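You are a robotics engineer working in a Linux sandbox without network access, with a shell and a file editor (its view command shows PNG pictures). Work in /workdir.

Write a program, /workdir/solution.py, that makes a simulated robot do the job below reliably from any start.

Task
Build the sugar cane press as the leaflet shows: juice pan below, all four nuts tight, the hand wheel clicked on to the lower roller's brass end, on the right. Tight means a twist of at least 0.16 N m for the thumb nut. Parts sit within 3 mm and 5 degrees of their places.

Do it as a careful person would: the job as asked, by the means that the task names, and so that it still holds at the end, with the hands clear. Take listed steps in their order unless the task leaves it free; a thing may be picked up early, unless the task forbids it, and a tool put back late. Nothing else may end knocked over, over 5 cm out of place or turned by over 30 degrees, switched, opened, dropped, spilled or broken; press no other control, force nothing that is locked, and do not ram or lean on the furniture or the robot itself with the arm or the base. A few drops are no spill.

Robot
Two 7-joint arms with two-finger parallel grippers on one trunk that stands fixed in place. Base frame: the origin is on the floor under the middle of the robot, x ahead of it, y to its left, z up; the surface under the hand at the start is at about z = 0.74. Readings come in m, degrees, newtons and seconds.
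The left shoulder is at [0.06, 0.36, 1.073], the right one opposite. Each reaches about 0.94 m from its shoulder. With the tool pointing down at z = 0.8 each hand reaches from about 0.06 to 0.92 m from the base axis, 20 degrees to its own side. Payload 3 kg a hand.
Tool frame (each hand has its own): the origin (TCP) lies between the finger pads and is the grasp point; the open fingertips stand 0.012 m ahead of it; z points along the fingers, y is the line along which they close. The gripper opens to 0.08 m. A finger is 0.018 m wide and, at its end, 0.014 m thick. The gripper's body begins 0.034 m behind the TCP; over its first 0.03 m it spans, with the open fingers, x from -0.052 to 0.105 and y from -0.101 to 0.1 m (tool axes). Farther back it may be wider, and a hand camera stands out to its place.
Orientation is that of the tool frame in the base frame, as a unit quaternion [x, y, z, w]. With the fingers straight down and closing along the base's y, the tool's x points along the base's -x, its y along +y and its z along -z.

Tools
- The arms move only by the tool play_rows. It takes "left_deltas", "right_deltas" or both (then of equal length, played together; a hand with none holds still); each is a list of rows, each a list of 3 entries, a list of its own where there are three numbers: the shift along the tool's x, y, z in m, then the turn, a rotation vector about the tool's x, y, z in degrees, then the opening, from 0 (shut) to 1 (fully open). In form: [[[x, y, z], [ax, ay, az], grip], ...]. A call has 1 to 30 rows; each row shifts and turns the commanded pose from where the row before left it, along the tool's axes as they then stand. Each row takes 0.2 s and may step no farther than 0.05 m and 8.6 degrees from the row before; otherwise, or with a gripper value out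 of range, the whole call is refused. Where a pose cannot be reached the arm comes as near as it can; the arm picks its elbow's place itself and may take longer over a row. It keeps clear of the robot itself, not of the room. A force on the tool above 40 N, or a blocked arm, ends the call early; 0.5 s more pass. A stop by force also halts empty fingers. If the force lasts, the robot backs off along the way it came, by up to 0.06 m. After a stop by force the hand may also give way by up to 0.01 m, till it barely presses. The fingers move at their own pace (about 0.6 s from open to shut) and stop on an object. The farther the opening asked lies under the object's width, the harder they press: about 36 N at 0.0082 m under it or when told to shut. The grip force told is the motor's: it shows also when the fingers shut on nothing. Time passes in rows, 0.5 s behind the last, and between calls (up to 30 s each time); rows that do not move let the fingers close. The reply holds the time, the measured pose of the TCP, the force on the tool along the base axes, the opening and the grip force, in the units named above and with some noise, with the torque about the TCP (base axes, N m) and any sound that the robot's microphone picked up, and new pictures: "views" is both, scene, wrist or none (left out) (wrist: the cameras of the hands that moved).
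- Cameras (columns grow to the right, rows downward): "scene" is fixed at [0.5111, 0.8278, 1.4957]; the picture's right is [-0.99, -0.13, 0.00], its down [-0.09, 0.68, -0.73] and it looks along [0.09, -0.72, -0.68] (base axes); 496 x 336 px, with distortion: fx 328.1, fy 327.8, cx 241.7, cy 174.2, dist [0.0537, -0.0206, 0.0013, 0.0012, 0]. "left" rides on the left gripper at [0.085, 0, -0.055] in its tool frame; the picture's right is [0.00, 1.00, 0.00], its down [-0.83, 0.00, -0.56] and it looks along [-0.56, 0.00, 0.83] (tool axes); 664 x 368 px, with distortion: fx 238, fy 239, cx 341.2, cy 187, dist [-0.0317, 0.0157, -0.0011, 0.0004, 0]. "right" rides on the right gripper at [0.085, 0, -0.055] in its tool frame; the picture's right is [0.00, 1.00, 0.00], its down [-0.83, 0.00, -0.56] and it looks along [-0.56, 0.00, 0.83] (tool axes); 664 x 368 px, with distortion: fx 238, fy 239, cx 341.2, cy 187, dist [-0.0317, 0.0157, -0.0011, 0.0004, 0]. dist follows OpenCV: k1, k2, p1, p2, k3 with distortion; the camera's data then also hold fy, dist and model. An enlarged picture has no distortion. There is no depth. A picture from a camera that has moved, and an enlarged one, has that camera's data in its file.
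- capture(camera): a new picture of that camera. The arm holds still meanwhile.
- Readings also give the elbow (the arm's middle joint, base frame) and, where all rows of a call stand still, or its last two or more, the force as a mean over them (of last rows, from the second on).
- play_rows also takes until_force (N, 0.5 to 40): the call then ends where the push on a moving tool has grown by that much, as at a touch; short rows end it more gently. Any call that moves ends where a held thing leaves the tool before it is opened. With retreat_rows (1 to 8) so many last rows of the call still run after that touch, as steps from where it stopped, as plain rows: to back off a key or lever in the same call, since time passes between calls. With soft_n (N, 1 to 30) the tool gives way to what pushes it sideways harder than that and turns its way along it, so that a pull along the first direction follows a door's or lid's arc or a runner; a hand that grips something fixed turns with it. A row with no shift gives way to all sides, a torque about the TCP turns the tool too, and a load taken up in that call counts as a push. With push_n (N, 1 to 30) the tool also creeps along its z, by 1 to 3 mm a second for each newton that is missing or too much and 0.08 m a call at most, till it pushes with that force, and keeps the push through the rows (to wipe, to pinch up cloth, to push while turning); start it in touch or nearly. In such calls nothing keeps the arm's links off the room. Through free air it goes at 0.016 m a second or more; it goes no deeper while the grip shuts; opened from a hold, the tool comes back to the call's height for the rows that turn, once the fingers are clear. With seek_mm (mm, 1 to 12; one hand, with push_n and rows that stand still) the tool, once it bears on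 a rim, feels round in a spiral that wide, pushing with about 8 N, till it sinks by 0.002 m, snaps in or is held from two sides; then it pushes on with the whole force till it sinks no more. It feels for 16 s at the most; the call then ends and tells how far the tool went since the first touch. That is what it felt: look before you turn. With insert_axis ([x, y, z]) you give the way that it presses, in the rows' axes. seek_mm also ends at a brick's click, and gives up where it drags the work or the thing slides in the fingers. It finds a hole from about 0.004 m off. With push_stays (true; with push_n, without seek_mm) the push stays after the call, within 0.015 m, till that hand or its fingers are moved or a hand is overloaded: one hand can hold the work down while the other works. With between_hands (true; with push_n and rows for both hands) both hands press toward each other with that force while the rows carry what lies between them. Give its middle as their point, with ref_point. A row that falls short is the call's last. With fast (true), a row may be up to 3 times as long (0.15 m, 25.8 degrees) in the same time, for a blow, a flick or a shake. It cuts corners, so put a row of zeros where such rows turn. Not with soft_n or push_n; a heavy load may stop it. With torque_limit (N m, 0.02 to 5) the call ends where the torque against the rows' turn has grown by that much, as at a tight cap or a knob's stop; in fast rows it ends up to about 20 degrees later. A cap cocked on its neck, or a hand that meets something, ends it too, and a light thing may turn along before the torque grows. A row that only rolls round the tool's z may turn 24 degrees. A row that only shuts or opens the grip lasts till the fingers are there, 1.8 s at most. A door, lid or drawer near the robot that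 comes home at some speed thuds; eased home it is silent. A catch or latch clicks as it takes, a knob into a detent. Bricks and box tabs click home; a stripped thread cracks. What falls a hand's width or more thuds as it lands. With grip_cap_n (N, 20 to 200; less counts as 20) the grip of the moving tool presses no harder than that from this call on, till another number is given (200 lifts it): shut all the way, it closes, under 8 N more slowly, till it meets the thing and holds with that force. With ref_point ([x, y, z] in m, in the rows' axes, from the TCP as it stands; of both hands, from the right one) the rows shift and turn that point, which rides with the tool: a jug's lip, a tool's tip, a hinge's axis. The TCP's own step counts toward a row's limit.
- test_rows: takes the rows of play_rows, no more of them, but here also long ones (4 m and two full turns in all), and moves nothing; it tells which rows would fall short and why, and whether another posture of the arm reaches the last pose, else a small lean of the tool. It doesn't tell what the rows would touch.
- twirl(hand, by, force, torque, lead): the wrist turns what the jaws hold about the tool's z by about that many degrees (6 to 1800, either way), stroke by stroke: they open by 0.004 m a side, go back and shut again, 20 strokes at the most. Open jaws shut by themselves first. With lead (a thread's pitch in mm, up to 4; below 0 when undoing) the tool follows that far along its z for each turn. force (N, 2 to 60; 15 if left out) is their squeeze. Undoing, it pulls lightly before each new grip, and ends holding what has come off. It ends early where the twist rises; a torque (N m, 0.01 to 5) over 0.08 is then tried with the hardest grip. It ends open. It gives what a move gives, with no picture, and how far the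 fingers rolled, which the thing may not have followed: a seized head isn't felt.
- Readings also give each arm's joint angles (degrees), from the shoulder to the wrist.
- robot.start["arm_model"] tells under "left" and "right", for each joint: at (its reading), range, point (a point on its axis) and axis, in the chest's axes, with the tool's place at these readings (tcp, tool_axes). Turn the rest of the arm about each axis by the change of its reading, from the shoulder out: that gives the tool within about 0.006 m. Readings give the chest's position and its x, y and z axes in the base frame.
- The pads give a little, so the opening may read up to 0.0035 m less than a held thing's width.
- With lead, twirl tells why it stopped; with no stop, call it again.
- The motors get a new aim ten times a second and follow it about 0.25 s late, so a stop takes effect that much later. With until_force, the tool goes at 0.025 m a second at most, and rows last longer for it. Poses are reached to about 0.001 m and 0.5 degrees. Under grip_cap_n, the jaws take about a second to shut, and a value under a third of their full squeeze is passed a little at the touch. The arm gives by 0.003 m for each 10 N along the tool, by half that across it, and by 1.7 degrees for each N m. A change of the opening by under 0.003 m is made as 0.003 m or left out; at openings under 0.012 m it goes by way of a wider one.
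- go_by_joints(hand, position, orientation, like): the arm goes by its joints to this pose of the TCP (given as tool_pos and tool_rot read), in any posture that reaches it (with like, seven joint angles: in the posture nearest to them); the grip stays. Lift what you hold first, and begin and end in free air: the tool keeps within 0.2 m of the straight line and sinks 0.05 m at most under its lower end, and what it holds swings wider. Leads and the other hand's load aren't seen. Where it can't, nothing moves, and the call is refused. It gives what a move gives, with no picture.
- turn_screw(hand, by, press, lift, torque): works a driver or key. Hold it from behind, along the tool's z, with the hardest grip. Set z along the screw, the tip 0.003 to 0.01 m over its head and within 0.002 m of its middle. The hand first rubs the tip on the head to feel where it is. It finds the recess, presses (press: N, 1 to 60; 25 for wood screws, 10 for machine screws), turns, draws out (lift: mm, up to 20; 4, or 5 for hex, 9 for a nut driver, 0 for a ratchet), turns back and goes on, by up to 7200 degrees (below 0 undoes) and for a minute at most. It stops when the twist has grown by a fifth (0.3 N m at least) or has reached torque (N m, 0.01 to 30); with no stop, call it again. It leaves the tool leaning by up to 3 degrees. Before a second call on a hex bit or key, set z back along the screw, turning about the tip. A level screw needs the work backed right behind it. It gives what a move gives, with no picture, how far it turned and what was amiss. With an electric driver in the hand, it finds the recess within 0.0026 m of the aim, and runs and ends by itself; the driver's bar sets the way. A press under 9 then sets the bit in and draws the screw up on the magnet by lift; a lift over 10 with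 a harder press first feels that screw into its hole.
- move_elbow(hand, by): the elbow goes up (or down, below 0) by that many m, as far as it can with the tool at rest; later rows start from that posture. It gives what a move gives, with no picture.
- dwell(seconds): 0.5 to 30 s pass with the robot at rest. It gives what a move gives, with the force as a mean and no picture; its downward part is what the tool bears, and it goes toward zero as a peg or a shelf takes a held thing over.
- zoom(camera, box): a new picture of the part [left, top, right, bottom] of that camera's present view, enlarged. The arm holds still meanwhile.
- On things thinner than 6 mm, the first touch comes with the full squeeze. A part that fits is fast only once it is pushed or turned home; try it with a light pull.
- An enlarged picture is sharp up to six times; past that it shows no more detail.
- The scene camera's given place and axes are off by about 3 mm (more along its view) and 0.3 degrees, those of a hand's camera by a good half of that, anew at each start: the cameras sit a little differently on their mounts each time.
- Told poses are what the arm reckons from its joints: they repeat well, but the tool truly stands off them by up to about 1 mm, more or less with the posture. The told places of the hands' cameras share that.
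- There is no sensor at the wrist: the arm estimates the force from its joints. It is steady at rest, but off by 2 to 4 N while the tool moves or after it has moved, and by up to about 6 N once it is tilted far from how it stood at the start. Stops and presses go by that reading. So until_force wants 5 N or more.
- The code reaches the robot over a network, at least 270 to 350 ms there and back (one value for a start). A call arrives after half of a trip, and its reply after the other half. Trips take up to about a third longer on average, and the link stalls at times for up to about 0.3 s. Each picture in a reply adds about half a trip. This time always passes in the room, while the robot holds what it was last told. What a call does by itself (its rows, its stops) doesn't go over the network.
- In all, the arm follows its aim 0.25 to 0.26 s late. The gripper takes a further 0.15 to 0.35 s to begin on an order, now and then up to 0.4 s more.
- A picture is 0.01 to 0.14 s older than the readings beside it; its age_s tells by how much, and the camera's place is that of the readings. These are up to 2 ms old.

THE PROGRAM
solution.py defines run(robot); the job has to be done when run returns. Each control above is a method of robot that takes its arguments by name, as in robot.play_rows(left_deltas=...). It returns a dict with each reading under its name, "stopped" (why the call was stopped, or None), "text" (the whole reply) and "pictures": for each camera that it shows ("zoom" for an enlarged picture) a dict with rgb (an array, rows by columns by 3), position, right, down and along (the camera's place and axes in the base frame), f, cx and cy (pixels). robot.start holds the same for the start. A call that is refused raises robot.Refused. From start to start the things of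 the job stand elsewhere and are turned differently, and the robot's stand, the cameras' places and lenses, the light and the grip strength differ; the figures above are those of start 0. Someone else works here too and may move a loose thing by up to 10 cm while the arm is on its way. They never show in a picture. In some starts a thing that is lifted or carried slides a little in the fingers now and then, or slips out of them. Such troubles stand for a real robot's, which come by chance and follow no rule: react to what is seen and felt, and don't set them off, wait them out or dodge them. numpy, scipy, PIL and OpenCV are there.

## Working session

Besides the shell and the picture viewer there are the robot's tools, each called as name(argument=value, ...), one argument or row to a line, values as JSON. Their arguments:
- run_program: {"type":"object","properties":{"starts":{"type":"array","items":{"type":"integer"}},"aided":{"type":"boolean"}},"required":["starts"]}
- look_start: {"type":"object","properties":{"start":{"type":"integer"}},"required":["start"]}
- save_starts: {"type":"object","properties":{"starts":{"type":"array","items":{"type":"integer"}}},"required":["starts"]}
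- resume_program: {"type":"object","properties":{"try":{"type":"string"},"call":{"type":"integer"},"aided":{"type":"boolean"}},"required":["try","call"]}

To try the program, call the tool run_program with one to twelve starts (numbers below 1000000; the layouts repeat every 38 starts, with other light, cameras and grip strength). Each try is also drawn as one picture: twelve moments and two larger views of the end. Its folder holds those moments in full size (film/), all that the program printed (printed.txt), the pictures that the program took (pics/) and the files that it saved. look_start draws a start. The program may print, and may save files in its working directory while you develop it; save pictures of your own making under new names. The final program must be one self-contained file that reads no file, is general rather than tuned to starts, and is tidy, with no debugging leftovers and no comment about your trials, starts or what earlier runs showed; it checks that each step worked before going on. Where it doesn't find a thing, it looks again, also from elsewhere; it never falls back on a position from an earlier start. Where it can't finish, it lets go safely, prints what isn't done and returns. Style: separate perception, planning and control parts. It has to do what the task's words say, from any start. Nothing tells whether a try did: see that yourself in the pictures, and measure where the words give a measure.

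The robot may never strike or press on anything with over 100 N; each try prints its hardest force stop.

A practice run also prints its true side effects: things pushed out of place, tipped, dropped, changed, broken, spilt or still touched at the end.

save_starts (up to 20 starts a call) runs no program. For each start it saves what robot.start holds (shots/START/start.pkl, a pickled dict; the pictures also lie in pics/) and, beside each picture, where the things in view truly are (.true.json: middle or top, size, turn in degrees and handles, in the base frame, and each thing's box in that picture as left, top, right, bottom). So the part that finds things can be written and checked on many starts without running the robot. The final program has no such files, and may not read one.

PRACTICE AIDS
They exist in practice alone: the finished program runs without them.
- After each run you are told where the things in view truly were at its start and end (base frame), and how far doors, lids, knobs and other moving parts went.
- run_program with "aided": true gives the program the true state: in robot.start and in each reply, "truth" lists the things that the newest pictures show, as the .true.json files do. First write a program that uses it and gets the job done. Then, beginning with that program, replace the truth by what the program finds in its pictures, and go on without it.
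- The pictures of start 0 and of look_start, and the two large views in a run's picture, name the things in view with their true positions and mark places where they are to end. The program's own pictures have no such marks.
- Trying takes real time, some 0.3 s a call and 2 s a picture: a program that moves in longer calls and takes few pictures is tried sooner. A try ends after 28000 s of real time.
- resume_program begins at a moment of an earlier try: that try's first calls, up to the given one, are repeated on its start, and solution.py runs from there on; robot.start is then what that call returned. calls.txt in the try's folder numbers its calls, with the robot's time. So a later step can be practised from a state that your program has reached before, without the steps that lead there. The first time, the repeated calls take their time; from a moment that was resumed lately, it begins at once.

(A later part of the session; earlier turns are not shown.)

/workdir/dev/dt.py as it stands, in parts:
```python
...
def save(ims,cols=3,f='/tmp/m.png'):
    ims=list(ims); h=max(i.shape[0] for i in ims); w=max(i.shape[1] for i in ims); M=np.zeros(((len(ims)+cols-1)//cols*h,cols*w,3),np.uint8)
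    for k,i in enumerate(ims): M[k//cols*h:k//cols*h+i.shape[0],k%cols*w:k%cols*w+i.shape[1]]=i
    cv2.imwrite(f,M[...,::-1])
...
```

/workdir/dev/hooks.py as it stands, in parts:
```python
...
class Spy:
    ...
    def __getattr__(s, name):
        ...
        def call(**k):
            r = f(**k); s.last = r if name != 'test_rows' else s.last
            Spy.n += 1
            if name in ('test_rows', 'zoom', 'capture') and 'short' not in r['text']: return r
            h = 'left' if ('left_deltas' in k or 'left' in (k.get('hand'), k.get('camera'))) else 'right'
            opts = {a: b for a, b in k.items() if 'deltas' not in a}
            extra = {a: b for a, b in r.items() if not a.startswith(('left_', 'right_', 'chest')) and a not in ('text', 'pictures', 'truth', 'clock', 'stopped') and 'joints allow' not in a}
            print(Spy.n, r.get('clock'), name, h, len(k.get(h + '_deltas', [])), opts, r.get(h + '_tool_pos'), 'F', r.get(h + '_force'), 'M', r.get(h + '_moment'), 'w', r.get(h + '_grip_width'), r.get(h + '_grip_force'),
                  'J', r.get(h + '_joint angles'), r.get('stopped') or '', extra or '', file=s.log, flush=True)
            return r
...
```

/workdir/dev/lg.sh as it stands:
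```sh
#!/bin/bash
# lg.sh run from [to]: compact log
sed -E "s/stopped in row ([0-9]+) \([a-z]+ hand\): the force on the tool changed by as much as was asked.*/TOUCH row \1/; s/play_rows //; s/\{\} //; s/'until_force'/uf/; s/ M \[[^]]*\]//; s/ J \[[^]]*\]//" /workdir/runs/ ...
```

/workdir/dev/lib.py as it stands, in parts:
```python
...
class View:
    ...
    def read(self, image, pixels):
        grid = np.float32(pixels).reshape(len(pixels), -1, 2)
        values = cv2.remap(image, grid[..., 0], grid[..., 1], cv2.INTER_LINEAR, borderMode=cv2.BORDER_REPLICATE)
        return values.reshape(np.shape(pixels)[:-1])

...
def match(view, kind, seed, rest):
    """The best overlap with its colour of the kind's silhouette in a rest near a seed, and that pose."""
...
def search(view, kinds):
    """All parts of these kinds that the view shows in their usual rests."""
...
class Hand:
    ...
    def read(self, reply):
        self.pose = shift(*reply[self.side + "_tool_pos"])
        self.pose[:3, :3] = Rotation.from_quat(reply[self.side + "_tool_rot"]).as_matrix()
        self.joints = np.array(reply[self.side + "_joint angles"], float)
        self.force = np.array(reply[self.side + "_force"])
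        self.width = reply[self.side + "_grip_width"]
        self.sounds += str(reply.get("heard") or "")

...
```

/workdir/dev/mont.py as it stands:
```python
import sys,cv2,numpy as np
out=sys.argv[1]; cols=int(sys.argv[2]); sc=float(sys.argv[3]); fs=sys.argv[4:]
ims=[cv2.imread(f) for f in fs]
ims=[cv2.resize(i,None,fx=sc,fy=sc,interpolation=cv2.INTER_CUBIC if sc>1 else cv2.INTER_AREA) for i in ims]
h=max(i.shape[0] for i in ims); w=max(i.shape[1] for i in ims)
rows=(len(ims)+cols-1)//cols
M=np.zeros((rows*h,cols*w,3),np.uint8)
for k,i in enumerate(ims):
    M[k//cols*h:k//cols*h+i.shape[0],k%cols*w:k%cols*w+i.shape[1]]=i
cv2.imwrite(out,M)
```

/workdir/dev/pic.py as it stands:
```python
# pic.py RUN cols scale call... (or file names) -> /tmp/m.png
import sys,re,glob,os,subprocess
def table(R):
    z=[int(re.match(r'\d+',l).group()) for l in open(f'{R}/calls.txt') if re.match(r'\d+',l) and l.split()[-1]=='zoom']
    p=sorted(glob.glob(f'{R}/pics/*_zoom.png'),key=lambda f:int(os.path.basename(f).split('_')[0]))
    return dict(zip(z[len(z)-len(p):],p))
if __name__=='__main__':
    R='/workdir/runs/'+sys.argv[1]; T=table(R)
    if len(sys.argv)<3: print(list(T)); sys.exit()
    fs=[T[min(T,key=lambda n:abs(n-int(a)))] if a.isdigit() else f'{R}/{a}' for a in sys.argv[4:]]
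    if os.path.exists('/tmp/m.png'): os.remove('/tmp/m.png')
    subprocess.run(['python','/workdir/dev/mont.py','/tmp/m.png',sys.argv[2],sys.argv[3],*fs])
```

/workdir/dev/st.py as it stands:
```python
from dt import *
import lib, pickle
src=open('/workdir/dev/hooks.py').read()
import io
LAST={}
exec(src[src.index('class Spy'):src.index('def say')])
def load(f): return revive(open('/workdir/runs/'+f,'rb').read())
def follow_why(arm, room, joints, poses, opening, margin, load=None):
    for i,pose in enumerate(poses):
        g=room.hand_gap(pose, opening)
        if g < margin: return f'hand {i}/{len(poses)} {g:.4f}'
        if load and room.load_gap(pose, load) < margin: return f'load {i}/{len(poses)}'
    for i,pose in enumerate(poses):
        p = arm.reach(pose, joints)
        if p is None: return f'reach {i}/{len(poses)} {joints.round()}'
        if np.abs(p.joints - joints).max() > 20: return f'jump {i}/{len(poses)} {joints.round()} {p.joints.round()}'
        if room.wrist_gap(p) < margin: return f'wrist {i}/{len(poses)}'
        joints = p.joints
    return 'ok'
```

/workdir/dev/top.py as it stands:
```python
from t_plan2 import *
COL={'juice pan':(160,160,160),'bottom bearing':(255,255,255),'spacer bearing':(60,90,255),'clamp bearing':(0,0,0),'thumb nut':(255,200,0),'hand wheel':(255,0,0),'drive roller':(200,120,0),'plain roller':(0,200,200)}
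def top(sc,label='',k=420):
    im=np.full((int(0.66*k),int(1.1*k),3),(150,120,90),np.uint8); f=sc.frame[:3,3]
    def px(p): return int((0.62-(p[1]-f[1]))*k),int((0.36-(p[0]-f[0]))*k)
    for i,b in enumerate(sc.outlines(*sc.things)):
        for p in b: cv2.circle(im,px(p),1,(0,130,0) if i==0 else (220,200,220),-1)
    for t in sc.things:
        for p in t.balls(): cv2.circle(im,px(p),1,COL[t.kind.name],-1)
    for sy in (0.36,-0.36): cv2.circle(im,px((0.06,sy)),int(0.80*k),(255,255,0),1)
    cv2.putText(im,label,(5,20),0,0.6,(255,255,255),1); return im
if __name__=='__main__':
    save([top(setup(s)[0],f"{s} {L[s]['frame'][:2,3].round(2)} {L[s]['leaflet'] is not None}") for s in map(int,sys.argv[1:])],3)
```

```bash
cd /workdir; cat src/b_parts.py | sed -n 1,219p
```

```text
# ============================================================================
# The press and its parts
#
# Axes of the frame and of every seated part: x away from the robot, y to the
# left along the rollers, z up. The frame's origin lies on the table.
# ============================================================================

TABLE = 0.74
PLATE_TOP = 0.012
PEDESTAL_TOP = 0.070
STUD_TOP = 0.187
STUD_X, STUD_Y, STUD_RADIUS = 0.030, 0.062, 0.004
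BOTTOM_HEIGHT, SPACER_HEIGHT, CLAMP_HEIGHT = 0.022, 0.050, 0.032
LOWER_AXIS = PEDESTAL_TOP + BOTTOM_HEIGHT
UPPER_AXIS = LOWER_AXIS + SPACER_HEIGHT
CLAMP_TOP = UPPER_AXIS + CLAMP_HEIGHT
NUT_HEIGHT, NUT_RADIUS = 0.017, 0.0136
NUT_PITCH = 1.25   # millimetres
ROLLER_RADIUS, SHOULDER, BRASS_END = 0.022, 0.082, 0.102
RIM, RIM_TUBE, HUB_RADIUS, HUB_FACE, CAP_FACE = 0.0523, 0.0062, 0.0123, 0.014, 0.0157
PAN_X, PAN_Y, PAN_HEIGHT = 0.075, 0.049, 0.030
LEAFLET_WIDTH, LEAFLET_DEPTH, LEAFLET_HEIGHT = 0.42, 0.155, 0.265
SIDES = (-1, 1)


@dataclass(eq=False)
class Kind:
    """A sort of part: what a camera sees of it, and the room that it takes."""
    name: str
    count: int
    shade: str            # the colour by which it is searched for
    solids: list          # (corners of a convex piece, its colour)
    balls: np.ndarray     # rows of x, y, z, radius that cover its surface
    rests: list           # poses in which it can lie on the table, the usual one first
    size: float           # its narrow side as seen from above
    notches: tuple = ()   # a bearing's notched faces: -1 below, 1 above

    @property
    def corners(self):
        return np.vstack([corners for corners, _ in self.solids])

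    @property
    def length(self):
        return np.ptp(self.corners, axis=0).max()


@dataclass(eq=False)
class Thing:
    kind: Kind
    pose: np.ndarray
    sureness: float = 1.0
    seated: bool = False

    @property
    def position(self):
        return self.pose[:3, 3]

    def balls(self):
        return carry_balls(self.pose, self.kind.balls)


def carry_balls(pose, balls):
    return np.column_stack([carry(pose, balls[:, :3]), balls[:, 3]])


def rod(start, end, radius, gap=0.004):
    count = int(np.linalg.norm(np.subtract(end, start)) / gap) + 2
    return np.column_stack([np.linspace(start, end, count), np.full(count, radius)])


def shell(x, y, z, gap=0.005):
    """Balls of no size over the faces of a box."""
    ticks = [np.linspace(low, high, int(abs(high - low) / gap) + 2) for low, high in (x, y, z)]
    grid = np.array(list(itertools.product(*ticks)))
    outer = np.isin(grid[:, 0], x) | np.isin(grid[:, 1], y) | np.isin(grid[:, 2], z)
    return np.column_stack([grid[outer], np.zeros(outer.sum())])


def resting(solids, *turns):
    """The poses in which a shape, turned in these ways, just touches the table."""
    corners = np.vstack([corners for corners, _ in solids])
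    return [moved(pose, -Z * carry(pose, corners)[:, 2].min()) for pose in turns]


UPRIGHT, UPSIDE_DOWN, ON_SIDE, ON_END = np.eye(4), turn(X, 180), turn(X, 90), turn(Y, 90)


def stud_tip(x, y):
    profile = [(STUD_TOP - 0.0138, 0.0041), (STUD_TOP - 0.0015, 0.0041), (STUD_TOP - 0.0005, 0.0033)]
    return lathe(Z, profile, (x, y, 0), 16)


def make_frame():
    """Its edges are rounded, so the green solids are a little smaller than the room that it takes."""
    solids = [(box((-0.0872, 0.0872), (-0.0842, 0.0842), (0, 0.0107)), "green")]
    balls = [shell((-0.088, 0.088), (-0.085, 0.085), (0, PLATE_TOP), gap=0.012)]
    for side in SIDES:
        lug = (-0.0112, 0.0112), (side * 0.0842, side * 0.1061), (0, 0.005)
        solids += [(box((-0.0442, 0.0442), (side * 0.054, side * 0.072), (0.0107, 0.066)), "green"), (box(*lug), "green")]
        balls += [shell((-0.045, 0.045), (side * 0.052, side * 0.072), (PLATE_TOP, PEDESTAL_TOP)), shell(*lug)]
        for end in SIDES:
            x, y = end * STUD_X, side * STUD_Y
            solids.append((stud_tip(x, y), "grey"))
            balls.append(rod((x, y, PEDESTAL_TOP), (x, y, STUD_TOP - 0.003), STUD_RADIUS))
    return Kind("frame", 1, "green", solids, np.vstack(balls), [UPRIGHT], 0.17)


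def make_bearing(name, height, shade, notches):
    top, bleed = height / 2, 0 if shade == "white" else 0.00025   # light eats into the outline of a dark part
    across, waist = (bleed - 0.01, 0.01 - bleed), [face * (top - 0.007 * (face in notches)) for face in SIDES]
    solids = [(box((end * 0.009, end * (0.042 - bleed)), across, (-top, top)), shade) for end in SIDES]
    solids.append((box((-0.009, 0.009), across, waist), shade))
    solids += [(lathe(Z, [(face * top, 0.00475 - bleed / 2)], (end * STUD_X, 0, 0), 24), "hole") for end in SIDES for face in SIDES]
    turns = [UPRIGHT, ON_SIDE, ON_END] + [UPSIDE_DOWN] * (len(notches) == 1)
    balls = shell((-0.042, 0.042), (-0.01, 0.01), (-top, top))
    return Kind(name, 2, shade, solids, balls, resting(solids, *turns), 0.02, notches)


def make_roller(name, driven):
    """Polished flanks mirror the table, so the grey part is slimmer than the roller."""
    right = SHOULDER if driven else 0.076
    solids = [(lathe(Y, [(-0.0495, 0.0185), (0.0495, 0.0185)], sides=16), "grey"),
              (lathe(Y, [(-right, 0.0065), (0.076, 0.0065)], sides=16), "grey")]
    balls = [rod((0, -0.072, 0), (0, 0.072, 0), 0.008)]
    for angle in range(0, 360, 20):
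        balls.append(carry_balls(turn(Y, angle), rod((0, -0.05, ROLLER_RADIUS), (0, 0.05, ROLLER_RADIUS), 0, 0.007)))
    if driven:
        profile = [(-SHOULDER, 0.0055), (0.002 - BRASS_END, 0.0055), (-BRASS_END, 0.004)]
        solids.append((lathe(Y, profile, sides=16), "brass"))
        balls.append(rod((0, -0.076, 0), (0, 0.005 - BRASS_END, 0), 0.007))
    rests = [shift(z=0.030), shift(z=ROLLER_RADIUS)]
    return Kind(name, 1, "grey", solids, np.vstack(balls), rests, 0.037)


def make_nut():
    top = NUT_HEIGHT / 2
    solids = [(lathe(Z, [(0.005 - top, 0.0131), (top, 0.0131)]), "brass"),
              (lathe(Z, [(-top, 0.0081), (0.005 - top, 0.0081)], sides=16), "brass"),
              *((lathe(Z, [(face * top, 0.0042)], sides=24), "hole") for face in SIDES)]
    rim = lathe(Z, [(-0.003, 0.014), (top, 0.014), (top, 0.007), (-top, 0.009)], sides=16)
    rests = resting(solids, UPRIGHT, UPSIDE_DOWN, ON_END, turn(Y, 45))
    return Kind("thumb nut", 4, "brass", solids, np.column_stack([rim, np.zeros(len(rim))]), rests, 0.027)


def make_wheel():
    section = lathe(X, [(0, RIM_TUBE)], (0, 0, RIM), 12)
    solids = [(np.vstack([carry(turn(Y, angle), section), carry(turn(Y, angle + 12), section)]), "red")
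              for angle in range(0, 360, 12)]
    spoke = lathe(Z, [(HUB_RADIUS, 0.004), (RIM, 0.004)], sides=8)
    solids += [(carry(turn(Y, angle), spoke), "red") for angle in range(0, 360, 60)]
    solids.append((lathe(Y, [(-0.011, HUB_RADIUS), (HUB_FACE, HUB_RADIUS)], sides=24), "red"))
    solids.append((lathe(Y, [(-0.011, 0.008), (-CAP_FACE, 0.008)], sides=24), "brass"))
    rim, web = lathe(Y, [(0, RIM)], sides=72), lathe(Y, [(0, 0.025), (0, 0.038)], sides=24)
    balls = np.vstack([np.column_stack([rim, np.full(len(rim), RIM_TUBE + 0.0007)]),
                       np.column_stack([web, np.full(len(web), 0.004)]),
                       rod((0, -0.004, 0), (0, 0.002, 0), 0.0135)])
    return Kind("hand wheel", 1, "red", solids, balls, [shift(z=0.0645), *resting(solids, turn(X, -90), ON_SIDE)], 0.013)


def make_pan():
    top = PAN_HEIGHT / 2
    mouth = np.vstack([lathe(Z, [(top, 0.01)], (end * (PAN_X - 0.01), side * (PAN_Y - 0.01), 0), 16)
                       for end in SIDES for side in SIDES])
    balls = shell((-PAN_X, PAN_X), (-PAN_Y, PAN_Y), (-top, top))
    rim = (np.abs(balls[:, 0]) == PAN_X) | (np.abs(balls[:, 1]) == PAN_Y)
    return Kind("juice pan", 1, "grey", [(mouth, "grey")], balls[rim | (balls[:, 2] == -top)], [shift(z=top)], 0.098)


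def make_leaflet():
    half = LEAFLET_WIDTH / 2
    corners = np.array([(x, y, z) for x, z in ((0, 0), (LEAFLET_DEPTH, LEAFLET_HEIGHT)) for y in (-half, half)])
    lines = [rod((0, y, 0), (LEAFLET_DEPTH, y, LEAFLET_HEIGHT), 0.004, 0.015) for y in np.linspace(-half, half, 29)]
    stand = [rod((0.19, y, 0), (0.19, y, 0.2), 0.01, 0.02) for y in (-half, half)]
    return Kind("leaflet", 1, "grey", [(corners, "grey")], np.vstack(lines + stand), [UPRIGHT], 0.2)


FRAME = make_frame()
LEAFLET = make_leaflet()
PAN = make_pan()
BOTTOM = make_bearing("bottom bearing", BOTTOM_HEIGHT, "white", (1,))
SPACER = make_bearing("spacer bearing", SPACER_HEIGHT, "blue", (-1, 1))
CLAMP = make_bearing("clamp bearing", CLAMP_HEIGHT, "black", (-1,))
DRIVE_ROLLER = make_roller("drive roller", True)
PLAIN_ROLLER = make_roller("plain roller", False)
NUT = make_nut()
WHEEL = make_wheel()
BEARINGS = (BOTTOM, SPACER, CLAMP)
ROLLERS = (DRIVE_ROLLER, PLAIN_ROLLER)
LOOSE_KINDS = (PAN, WHEEL, *ROLLERS, *BEARINGS, NUT)

# What a part stands in at the start, in the part's own axes.
STANDS = {WHEEL: np.vstack([shell((-0.05, 0.05), (-0.033, 0.037), (-0.065, -0.058), gap=0.008),
                            shell((-0.05, 0.05), (-0.017, 0.021), (-0.058, -0.031), gap=0.008)]),
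          **dict.fromkeys(ROLLERS, np.vstack([shell((-0.03, 0.03), (-0.06, 0.06), (-0.030, -0.022), gap=0.008),
                                              shell((-0.025, 0.025), (-0.046, 0.046), (-0.022, -0.014), gap=0.008)]))}

# The hand, in tool axes: the camera's mount, and boxes and rods round what can touch.
CAMERA = shift(0.085, 0, -0.055) @ turn(Y, -34.29) @ turn(Z, 90)
FLANGE = 0.207
HAND_BOXES = [
    ((-0.021, 0.021), (-0.103, 0.103), (-0.060, -0.034)),
    ((-0.029, 0.029), (-0.103, 0.103), (-0.150, -0.060)),
    ((-0.047, 0.047), (-0.047, 0.047), (-0.150, -0.100)),
    ((0.0, 0.092), (-0.030, 0.030), (-0.150, -0.108)),
    ((-0.053, -0.025), (-0.045, 0.045), (-0.086, -0.044)),
]
HAND_RODS = [
    ((0.093, -0.002, -0.067), (0.093, 0.002, -0.067), 0.019),
    ((0.084, 0, -0.073), (0.030, 0, -0.094), 0.0065),
    ((0, 0, -0.160), (0, 0, -0.240), 0.052),
]


def finger_boxes(opening):
    steps = (0.0095, 0.0145, (-0.010, 0.012)), (0.011, 0.021, (-0.017, -0.010)), (0.012, 0.027, (-0.034, -0.017))
    return [((-wide, wide), tuple(sorted((side * opening / 2, side * (opening / 2 + thick)))), along)
            for side in SIDES for wide, thick, along in steps]
```

```bash
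cd /workdir/dev; export OMP_NUM_THREADS=1; cat t_plan2.py; cat > /tmp/t3.py <<'E'
import sys; sys.path.insert(0,'/workdir/dev')
from st import *
from top import top
ims=[]
for f in ('035_start130/state_143_bot','035_start134/state_546_han','035_start135/state_779_thu','035_start147/state_567_han'):
    job=load(f+'.pkl'); ims.append(top(job.scene,f[4:],k=700))
save(ims,2)
E
python /tmp/t3.py
```

```text
from t_plan import *
def setup(s):
    o=L[s]; sc=Scene(); fr=sc.frame=placed(np.eye(4),o['frame'][:3,3]*(1,1,0)+Z*TABLE); sc.things=things_of(o); chest=shift(*o['start']['chest position'])
    arms={h:Arm(o['model'][h],chest) for h in ('left','right')}
    leaf=o['leaflet'] if o['leaflet'] is not None else shift(fr[0,3]+0.2,fr[1,3]+0.04,TABLE)
    sc.leaflet=leaf; sc.note_stands()
    sc.ground=fr[:3,3]+np.array([(x,y,0) for x in np.arange(-0.25,0.17,GROUND_STEP) for y in np.arange(-0.45,0.58,GROUND_STEP)])
    return sc,Planner(arms,sc)
def tag(m):
    if isinstance(m,Drag): return f'[{m.thing.kind.name[:3]}~{m.press.side[0]}{distance(m.motion@m.thing.pose,m.thing.pose)*100:.0f}/{swing(m.motion,np.eye(4)):.0f}]'
    return f'[{m.thing.kind.name[:3]}>{m.take.side[0]}{angle_between(Z,m.put.part[:3,2]):.0f}]'
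def apply(m): m.thing.pose=m.motion@m.thing.pose if isinstance(m,Drag) else settled(m.thing.kind,m.put.part)
def solve(sc,P,k,seat,side=None):
    line=''
    for i in range(6):
        m=P.next_move(k,seat,side)
        if not m or getattr(m,'to_seat',0): return m,line
        line+=tag(m); apply(m); sc.holder_turned|=isinstance(m,Drag) and m.thing.kind is WHEEL
    return None,line
if __name__=='__main__':
  for s in map(int,sys.argv[1:]) if sys.argv[1:] else L:
    sc,P=setup(s); line=f'{s:2d} '; t0=time.time(); side=None
    for k,H in HANDLING.items():
        for seat in H.seats:
            m,l=solve(sc,P,k,seat,side); line+=l
            if m is None: t=sc.loose(k)[0]; line+=f'{k.name[:3].upper()}:---- '
            else: t=m.thing; side=m.take.side; line+=f'{k.name[:2]}{side[0]}{m.cost:.0f} ' if l or m.cost>5.5 else '.'
            t.pose=sc.frame@seat; t.seated=True
    print(line,round(time.time()-t0),flush=True)
```

View /tmp/m.png

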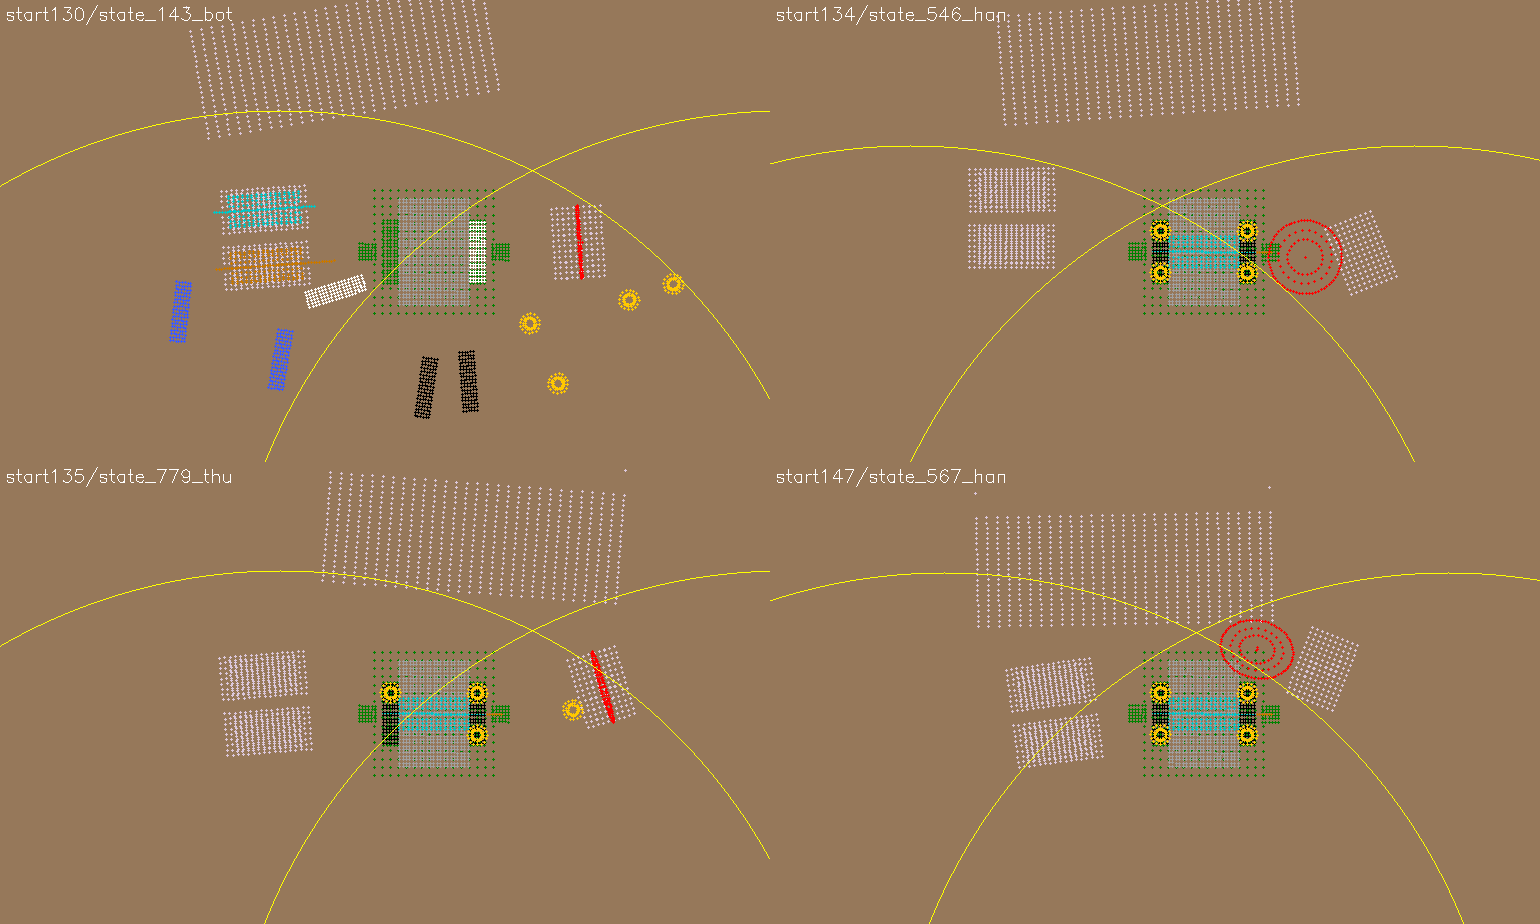

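```bash
cd /workdir/runs; python - <<'E'
import re,glob,collections
tot=0; C=collections.Counter(); n_s=0
for d in sorted(glob.glob('0[23]*_start*')):
    if int(d[:3])<24: continue
    try: L=open(d+'/log.txt').read().split('\n')
    except: continue
    ev=[]; inj=-99; ncalls=0; take=None
    for l in L:
        m=re.match(r'# (\d+) NOW INJECT',l)
        if m: inj=int(m[1])
        m=re.match(r'# (\d+) take (\S+) ',l)
        if m: take=int(m[1])
        m=re.match(r'# (\d+) RECOVER the (\S+ \S+) (slipped|has shifted|left)',l)
        if m and int(m[1])-inj>3:
            n=int(m[1]); row=[x for x in L if x.startswith(f'{n} ')]
            z=re.search(r'\[(\S+), (\S+), (\S+)\] F',row[0]) if row else None
            ev.append(f"{m[2][:3]}{'' if m[3]=='slipped' else '*'}@{n}:{float(z[3]):.2f}" if z else f"{m[2][:3]}*@{n}"); C[m[2],m[3]]+=1
    done=sum('installed True' in l for l in L)
    tot+=1
    if ev: print(d,done,' '.join(ev[:12])); n_s+=1
print(tot,n_s,C)
E
```

```text
033_start41 14 spa@52:0.86
034_start116 14 thu@267:0.90 thu@284:0.83
034_start121 14 jui@65:0.96
034_start123 14 bot@139:1.00 bot@260:0.88 bot@280:0.89 thu@482:0.83
034_start124 9 thu*@1850
035_start132 13 cla@416:0.84 cla@505:0.89 han*@787 han*@893 han*@1123 han*@1164 han*@1278
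035_start135 12 bot@89:0.83 bot@154:0.89 bot@231:0.89 cla@400:0.95 cla@475:0.84
035_start151 14 cla@264:0.83
035_start162 2 bot@118:0.82 bot*@138
53 9 Counter({('bottom bearing', 'slipped'): 7, ('clamp bearing', 'slipped'): 5, ('hand wheel', 'has shifted'): 5, ('thumb nut', 'slipped'): 3, ('spacer bearing', 'slipped'): 1, ('juice pan', 'slipped'): 1, ('thumb nut', 'has shifted'): 1, ('bottom bearing', 'has shifted'): 1})
```

```bash
cd /workdir; W=200 dev/lg.sh 035_start135 681 698 | cut -c1-200; W=200 dev/lg.sh 035_start135 561 576 | cut -c1-200 | grep '^#'
```

```text
# 681 installed True thumb nut cpu 131 true [([0.687, 0.202, 0.923], 158.0, 0)] [0.6856 0.2022 0.9225]
# 681 take drag right thumb nut [ 0.6618 -0.0646  0.7485] to [ 0.6605 -0.0346  0.7485] 0.078
683 1752.3 left 15 [0.3394, 0.6398, 1.0934] F [-0.9, -0.3, 2.5] w 0.0406 0.1  
685 1758.9 right 26 [0.6152, -0.0706, 0.8456] F [1.0, 1.6, 0.8] w 0.0778 0.0  
687 1760.7 right 2 [0.6143, -0.0742, 0.7964] F [1.1, 0.3, 2.6] w 0.0778 0.1  
688 1763.5 right 11 {uf: 7.0} [0.6152, -0.0734, 0.7753] F [-0.8, 0.0, 3.9] w 0.0778 0.1 TOUCH row 10
689 1765.0 right 3 [0.6149, -0.0735, 0.7746] F [-3.8, -1.4, 9.5] w 0.0774 0.1  
690 1766.7 right 4 [0.6129, -0.0442, 0.7717] F [0.8, -1.4, 1.9] w 0.0778 0.1  
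691 1767.7 right 1 [0.6128, -0.0443, 0.7717] F [0.5, -1.2, 2.0] w 0.0778 0.0  
692 1769.2 right 3 [0.6134, -0.0447, 0.8463] F [2.4, -1.0, 1.3] w 0.0778 0.0  
694 1773.6 right 15 [0.59, -0.038, 0.8103] F [0.3, -0.8, 3.3] w 0.0778 0.1  
697 1779.2 right 18 [0.6125, -0.1184, 0.9336] F [-0.8, 0.8, 2.1] w 0.0778 0.0  
# 698 NOW thumb nut [ 0.6591 -0.0379  0.7485] views [695, 698] (('thu', 0.661, -0.059, 0.748, -1.0, 0.81), -130, array([ 0.,  0., -1.])) true [([0.663, -0.058, 0.748], -177.0, 180)]
# 698 take left thumb nut [ 0.5753 -0.0902  0.7475] to table [ 0.5405 -0.0298  0.755 ] 2.3 1.7 cpu 211
# 561 NOW thumb nut [ 0.6613 -0.0654  0.7485] views [558, 561] (('thu', 0.662, -0.065, 0.748, 1.0, 0.8), 10, array([0., 0., 1.])) true [([0.662, -0.065, 0.752], -176.0, 163)]
# 561 NOW looked [ 0.59   -0.0631  0.8997] missing []
# 561 take left thumb nut [ 0.4739 -0.1978  0.7485] to SEAT [0.6854 0.0782 0.9225] 0.8 0.7 cpu 110
# 564 RECOVER the thumb nut is not where it was
# 576 NOW thumb nut [ 0.4724 -0.2111  0.7485] views [573, 576] (('thu', 0.471, -0.211, 0.751, 0.7, 0.7), 24, array([0.5, 0.5, 0.7])) true [([0.473, -0.211, 0.751], 110.0, 47)]
# 576 NOW looked [ 0.4735 -0.1978  0.8296] missing []
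# 576 take right thumb nut [ 0.5657 -0.1305  0.7485] to SEAT [0.6854 0.0782 0.9225] 0.9 0.8 cpu 116
```

```bash
cd /workdir; W=170 dev/lg.sh 035_start137 249 330 | cut -c1-170 | grep -v "^[0-9]* [0-9.]* right [0-9]* \[" | head -60; grep -n "above 40\|force" runs/035_start137/log.txt | grep -v until_force | cut -c1-260 | head
```

```text
# 249 NOW spacer bearing [0.4169 0.284  0.7817] views [246, 249] (('spa', 0.418, 0.284, 0.782, 0.0, 0.43), -62, array([-1.,  0.,  0.])) true [([0.417, 0.285, 0.782], -150
# 249 take right spacer bearing [0.4176 0.2845 0.7817] to SEAT [0.6073 0.201  0.857 ] 0.9 1.5 cpu 41
251 491.4 left 12 [0.3407, 0.6411, 1.0928] F [-0.6, -0.1, -1.7] w 0.0569 0.0  {'stops so far': '1, the hardest at 40 N'}
256 501.4 right 9 {uf: 7.0} [0.4261, 0.2682, 0.8152] F [0.4, 1.7, -0.3] w 0.0317 0.1  {'stops so far': '1, the hardest at 40 N'}
# 261 held spacer bearing [-0.5  0.9 -0.9]mm [-0.29 -1.93  0.1 ]deg {'blue': 0.99, 'hole': 0.82} 0.02 true [([-0.4, -0.3, -0.3], -91.0, 180)]
264 513.4 right 22 {uf: 7.0} [0.5741, 0.2017, 0.9721] F [-0.4, 1.4, 0.0] w 0.02 29.0 TOUCH row 3
265 514.8 right 2 {uf: 15} [0.574, 0.2017, 0.9879] F [0.1, 2.0, -1.5] w 0.02 29.2  {'stops so far': '1, the hardest at 40 N'}
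# 266 held spacer bearing [ 0.1  0.2 -0. ]mm [ 0.   -0.27  0.03]deg {'blue': 0.96, 'hole': 0.82} 0.02 true [([0.7, -0.1, 0.6], -90.0, 178)]
269 518.8 right 22 {uf: 7.0} [0.5734, 0.2016, 0.9716] F [0.1, 1.8, -1.3] w 0.02 29.3 TOUCH row 3
270 520.2 right 2 {uf: 15} [0.5746, 0.2023, 0.9878] F [-0.5, 1.8, -1.9] w 0.02 29.0  {'stops so far': '1, the hardest at 40 N'}
# 271 held spacer bearing [ 0.6 -0.2 -0.1]mm [-0.04 -0.31  0.  ]deg {'blue': 0.97, 'hole': 0.82} 0.02 true [([0.4, -0.7, 1.0], -90.0, 178)]
274 524.1 right 22 {uf: 7.0} [0.5747, 0.2024, 0.9722] F [0.4, 0.9, 0.4] w 0.02 28.8 TOUCH row 3
275 525.5 right 2 {uf: 15} [0.5752, 0.2018, 0.9872] F [-1.0, 2.4, -2.3] w 0.02 29.1  {'stops so far': '1, the hardest at 40 N'}
# 276 held spacer bearing [-0.3  0.1  0. ]mm [-0.03  0.12  0.02]deg {'blue': 0.97, 'hole': 0.78} 0.02 true [([0.2, -1.1, 1.2], -90.0, 177)]
279 529.4 right 22 {uf: 7.0} [0.5732, 0.2015, 0.9716] F [-0.6, 0.4, -1.6] w 0.02 29.2 TOUCH row 3
280 530.9 right 2 {uf: 15} [0.5727, 0.2021, 0.9866] F [-0.2, 0.9, -2.3] w 0.02 29.4  {'stops so far': '1, the hardest at 40 N'}
# 281 held spacer bearing [-0.   0.  -0.1]mm [ 0.11  0.2  -0.  ]deg {'blue': 1.0, 'hole': 0.83} 0.02 true [([0.3, -0.8, 0.9], -90.0, 178)]
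284 534.8 right 22 {uf: 7.0} [0.5736, 0.2031, 0.9721] F [-0.4, 0.6, -0.4] w 0.02 29.3 TOUCH row 3
285 536.2 right 2 {uf: 15} [0.574, 0.2031, 0.9876] F [-1.3, 0.4, -0.9] w 0.02 28.8  {'stops so far': '1, the hardest at 40 N'}
# 286 held spacer bearing [-0.3  0.   0.3]mm [ 0.   -0.33  0.01]deg {'blue': 0.94, 'hole': 0.82} 0.02 true [([-0.6, -1.1, 1.3], -90.0, 178)]
289 540.2 right 22 {uf: 7.0} [0.5744, 0.2012, 0.9719] F [-0.6, 1.8, 0.9] w 0.02 28.9 TOUCH row 3
290 541.6 right 2 {uf: 15} [0.5744, 0.2011, 0.9877] F [0.7, 2.4, 0.1] w 0.02 29.1  {'stops so far': '1, the hardest at 40 N'}
# 290 RECOVER the spacer bearing does not go to its seat
291 542.6 right 1 {uf: 15} [0.5745, 0.201, 0.9876] F [0.6, 2.5, 0.1] w 0.02 29.5  {'stops so far': '1, the hardest at 40 N'}
# 295 held spacer bearing [-1.1 -0.5 -0.8]mm [-0.35  0.62 -0.  ]deg {'blue': 1.0, 'hole': 0.69} 0.02 true [([-0.6, -0.6, 0.1], -30.0, 178)]
297 559.5 right 11 {uf: 7.0} [0.5808, -0.2386, 0.7843] F [0.4, 1.6, 0.1] w 0.02 29.0 TOUCH row 11
# 306 NOW spacer bearing [ 0.5969 -0.211   0.765 ] views [303, 306] (('spa', 0.598, -0.211, 0.765, 1.0, 0.72), 60, array([0., 0., 1.])) true [([0.597, -0.21, 0.765], -30.
309 589.5 go_by_joints right 0 {'hand': 'right', 'position': [0.479621146133818, -0.35957326761164415, 1.0929457307477792], 'orientation': [-0.3827621601738894, 0.9238468
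313 597.1 left 18 [0.5207, 0.2012, 1.0141] F [-1.2, -0.3, -0.2] w 0.0569 0.0  {'stops so far': '1, the hardest at 40 N'}
# 314 NOW looked [0.5744 0.2011 0.9877] missing []
# 314 take left spacer bearing [ 0.5976 -0.2111  0.765 ] to SEAT [0.6073 0.201  0.857 ] 0.7 1.6 cpu 45
316 605.6 left 30 [0.6042, -0.1469, 0.8722] F [-0.4, 0.8, 0.1] w 0.032 0.0  {'stops so far': '1, the hardest at 40 N'}
317 607.0 left 3 [0.6126, -0.1812, 0.8584] F [-1.4, 2.4, 0.1] w 0.032 0.2  {'stops so far': '1, the hardest at 40 N'}
319 608.5 left 1 [0.6126, -0.1817, 0.8288] F [-0.9, 0.4, 0.1] w 0.032 0.1  {'stops so far': '1, the hardest at 40 N'}
320 611.1 left 9 {uf: 7.0} [0.6129, -0.1815, 0.7829] F [-0.8, 1.2, -0.7] w 0.032 0.0  {'stops so far': '1, the hardest at 40 N'}
321 612.3 left 1 [0.6129, -0.1815, 0.783] F [-0.6, 1.3, -0.7] w 0.02 28.2  {'stops so far': '1, the hardest at 40 N'}
322 613.9 left 4 [0.6129, -0.1812, 0.8582] F [-1.1, 1.1, -1.5] w 0.02 29.3  {'stops so far': '1, the hardest at 40 N'}
324 618.5 left 17 [0.6402, 0.2012, 0.9882] F [-0.5, 1.6, -1.6] w 0.02 29.2  {'stops so far': '1, the hardest at 40 N'}
# 325 held spacer bearing [-1.7 -0.9  0.8]mm [-0.27  0.6  -0.02]deg {'blue': 0.97, 'hole': 0.95} 0.02 true [([-1.0, -0.4, -0.2], -90.0, 180)]
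326 620.0 left 1 [0.6386, 0.2022, 0.9897] F [-0.7, 1.5, -1.6] w 0.02 28.8  {'stops so far': '1, the hardest at 40 N'}
327 621.0 left 1 [0.6386, 0.2025, 0.9785] F [0.0, 2.1, -0.8] w 0.02 28.6  {'stops so far': '1, the hardest at 40 N'}
328 625.2 left 17 {uf: 7.0} [0.639, 0.202, 0.8962] F [-0.4, 2.3, -1.4] w 0.02 29.1  {'stops so far': '1, the hardest at 40 N'}
329 626.6 left 1 [0.639, 0.2021, 0.8964] F [-0.7, 2.1, -0.3] w 0.0268 0.1  {'stops so far': '1, the hardest at 40 N'}
330 628.2 left 4 [0.6387, 0.2024, 0.9901] F [-0.6, 1.7, -0.5] w 0.0268 0.0  {'stops so far': '1, the hardest at 40 N'}
435:646 1196.8 twirl left 0 {'hand': 'left', 'by': 540, 'force': 15, 'torque': 0.22, 'lead': 1.25} [0.6371, 0.0788, 0.9341] F [-1.9, 0.7, 0.3] M [0.06, 0.01, -0.04] w 0.0408 0.1 J [-18.6, 36.2, 51.0, 104.1, -33.6, 55.8, -133.8]  {'stops so far': '1, the hardes
436:647 1236.4 twirl left 0 {'hand': 'left', 'by': 540, 'force': 15, 'torque': 0.22, 'lead': 1.25} [0.6377, 0.0783, 0.9329] F [-1.4, 1.5, -0.8] M [-0.34, 0.16, -0.24] w 0.0408 0.1 J [-12.4, 32.6, 43.2, 104.5, -26.5, 53.2, -138.3]  {'stops so far': '1, the hard
437:648 1275.7 twirl left 0 {'hand': 'left', 'by': 540, 'force': 15, 'torque': 0.22, 'lead': 1.25} [0.6375, 0.0784, 0.9321] F [-0.5, 0.6, -0.1] M [-0.01, 0.12, -0.1] w 0.0408 0.0 J [-9.3, 30.9, 39.3, 105.1, -23.8, 51.8, -140.5]  {'stops so far': '1, the hardes
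440:651 1325.9 twirl left 0 {'hand': 'left', 'by': 540, 'force': 15, 'torque': 0.22, 'lead': 1.25} [0.6369, 0.0779, 0.9283] F [-1.7, 0.8, -0.2] M [-0.23, 0.12, -0.03] w 0.0408 0.1 J [-0.5, 28.3, 29.1, 105.5, -16.5, 50.2, -95.9] the twist at the wrist rose to t
441:652 1337.7 twirl left 0 {'hand': 'left', 'by': 20, 'force': 15, 'torque': 0.3, 'lead': 1.25} [0.6369, 0.078, 0.9284] F [-0.6, 0.8, -0.3] M [-0.13, 0.22, -0.06] w 0.0408 0.0 J [-1.0, 28.7, 29.8, 104.9, -16.9, 51.2, -100.2] the twist at the wrist rose to the
457:670 1394.8 twirl left 0 {'hand': 'left', 'by': 540, 'force': 15, 'torque': 0.22, 'lead': 1.25} [0.6373, 0.2024, 0.934] F [-0.8, 1.6, -0.9] M [-0.2, 0.11, -0.18] w 0.0426 0.0 J [-17.5, 21.8, 34.4, 115.3, -16.4, 47.8, -154.2]  {'stops so far': '1, the hardes
458:671 1434.1 twirl left 0 {'hand': 'left', 'by': 540, 'force': 15, 'torque': 0.22, 'lead': 1.25} [0.6372, 0.2022, 0.9331] F [-0.4, 1.9, -0.5] M [-0.15, 0.08, -0.09] w 0.0426 0.1 J [-18.0, 22.1, 35.0, 115.2, -16.5, 47.9, -154.9]  {'stops so far': '1, the hard
459:672 1473.4 twirl left 0 {'hand': 'left', 'by': 540, 'force': 15, 'torque': 0.22, 'lead': 1.25} [0.6367, 0.2022, 0.9331] F [-0.8, 0.9, 0.4] M [-0.27, 0.04, -0.2] w 0.0424 0.1 J [-18.0, 22.2, 35.1, 115.0, -16.7, 48.4, -154.8]  {'stops so far': '1, the hardes
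462:675 1515.3 twirl left 0 {'hand': 'left', 'by': 540, 'force': 15, 'torque': 0.22, 'lead': 1.25} [0.6373, 0.2026, 0.9286] F [-1.8, 0.2, 0.1] M [-0.01, -0.1, -0.02] w 0.0432 0.1 J [-18.6, 22.5, 35.4, 115.7, -17.1, 46.7, -154.9]  {'stops so far': '1, the harde
463:676 1528.4 twirl left 0 {'hand': 'left', 'by': 540, 'force': 15, 'torque': 0.22, 'lead': 1.25} [0.6374, 0.2025, 0.9287] F [-1.4, 0.5, -1.4] M [-0.16, 0.22, -0.1] w 0.0426 0.0 J [-21.2, 23.2, 38.3, 115.7, -19.3, 46.9, -171.5] the twist at the wrist rose to 
```

```bash
cd /workdir; sed -i "s/if a not in ('text', 'pictures', 'truth', 'clock', 'stopped')/XX/; s/a not in ('text', 'pictures', 'truth', 'clock', 'stopped')/a not in ('text', 'pictures', 'truth', 'clock', 'stopped', 'stops so far')/" dev/hooks.py; grep -n -m1 "stops so far" runs/035_start137/log.txt | cut -c1-400; W=250 dev/lg.sh 035_start137 259 265 | cut -c1-250;  grep -B6 -A3 -m1 "stops so far" runs/035_start137/log.txt | cut -c1-300; python dev/pic.py 035_start137 2 0.8 261 281
```

```text
101:142 292.1 play_rows left 11 {'until_force': 7.0} [0.4539, 0.2838, 0.757] F [-0.3, 1.3, 0.5] M [0.09, 0.11, 0.04] w 0.0198 29.3 J [-31.4, 28.2, 34.7, 144.0, -33.1, 28.6, -147.2] stopped in row 11 (left hand): the force on the tool passed its limit at 40 N (the readings are from after the stop); the commanded pose is now the measured one {'stops so far': '1, the hardest at 40 N', 'stopped in row
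260 509.4 right 19 [0.573, 0.2009, 0.9885] F [0.8, 0.8, 0.2] w 0.02 28.8  {'stops so far': '1, the hardest at 40 N'}
# 261 held spacer bearing [-0.5  0.9 -0.9]mm [-0.29 -1.93  0.1 ]deg {'blue': 0.99, 'hole': 0.82} 0.02 true [([-0.4, -0.3, -0.3], -91.0, 180)]
262 510.9 right 1 [0.5743, 0.2025, 0.9874] F [0.8, 2.2, -1.6] w 0.02 29.0  {'stops so far': '1, the hardest at 40 N'}
263 511.9 right 1 [0.574, 0.2016, 0.9764] F [-0.3, 1.7, -1.2] w 0.02 29.7  {'stops so far': '1, the hardest at 40 N'}
264 513.4 right 22 {uf: 7.0} [0.5741, 0.2017, 0.9721] F [-0.4, 1.4, 0.0] w 0.02 29.0 TOUCH row 3
265 514.8 right 2 {uf: 15} [0.574, 0.2017, 0.9879] F [0.1, 2.0, -1.5] w 0.02 29.2  {'stops so far': '1, the hardest at 40 N'}
135 282.3 play_rows left 9 {'until_force': 7.0} [0.4807, 0.3366, 0.7573] F [-0.9, 1.2, -0.3] M [-0.03, 0.06, 0.0] w 0.0317 0.0 J [-36.3, 29.7, 33.7, 139.9, -35.7, 32.1, -157.2]  
136 283.9 play_rows left 1 {} [0.4806, 0.3365, 0.7573] F [-1.1, 1.1, -0.2] M [-0.03, 0.04, 0.03] w 0.0195 29.1 J [-36.3, 29.7, 33.7, 139.9, -35.7, 32.1, -157.3]  
137 285.5 play_rows left 4 {} [0.4805, 0.3366, 0.8314] F [-0.5, 1.5, -1.4] M [0.06, 0.12, -0.2] w 0.0198 28.9 J [-45.7, 16.8, 46.2, 143.4, -21.1, 38.9, -167.3]  
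139 287.2 play_rows left 3 {} [0.4506, 0.284, 0.8326] F [-0.8, 1.7, -1.6] M [-0.11, 0.17, -0.15] w 0.0198 29.3 J [-43.0, 13.5, 50.4, 148.3, -15.2, 35.8, -159.2]  
# 140 held bottom bearing [-1.3 -0.1  0.4]mm [-0.02  0.09  0.06]deg {'white': 0.59} 0.0198 true [([-1.8, 0.1, 0.6], -91.0, 0)]
141 289.1 play_rows left 2 {} [0.453, 0.2841, 0.8021] F [-0.2, 1.5, -1.1] M [-0.03, 0.03, -0.04] w 0.0198 28.9 J [-38.2, 20.1, 43.7, 146.7, -23.7, 32.9, -153.6]  
142 292.1 play_rows left 11 {'until_force': 7.0} [0.4539, 0.2838, 0.757] F [-0.3, 1.3, 0.5] M [0.09, 0.11, 0.04] w 0.0198 29.3 J [-31.4, 28.2, 34.7, 144.0, -33.1, 28.6, -147.2] stopped in row 11 (left hand): the force on the tool passed its limit at 40 N (the readings are from after the stop); the c
143 293.5 play_rows left 1 {} [0.4538, 0.2838, 0.757] F [-0.1, 1.3, 0.0] M [0.11, 0.17, 0.07] w 0.0268 0.1 J [-31.4, 28.2, 34.7, 144.0, -33.1, 28.6, -147.2]  {'stops so far': '1, the hardest at 40 N'}
144 294.9 play_rows left 3 {} [0.4534, 0.2837, 0.8322] F [0.0, 1.3, -0.9] M [-0.18, 0.13, -0.01] w 0.0268 0.0 J [-43.3, 14.2, 50.5, 147.7, -15.9, 36.1, -158.9]  {'stops so far': '1, the hardest at 40 N'}
146 298.6 play_rows left 12 {} [0.4167, 0.3249, 0.8745] F [-0.4, -0.2, -0.6] M [0.2, 0.25, -0.04] w 0.0268 0.0 J [-44.3, -11.4, 51.9, 161.4, 42.6, 31.6, -120.5]  {'stops so far': '1, the hardest at 40 N'}
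```

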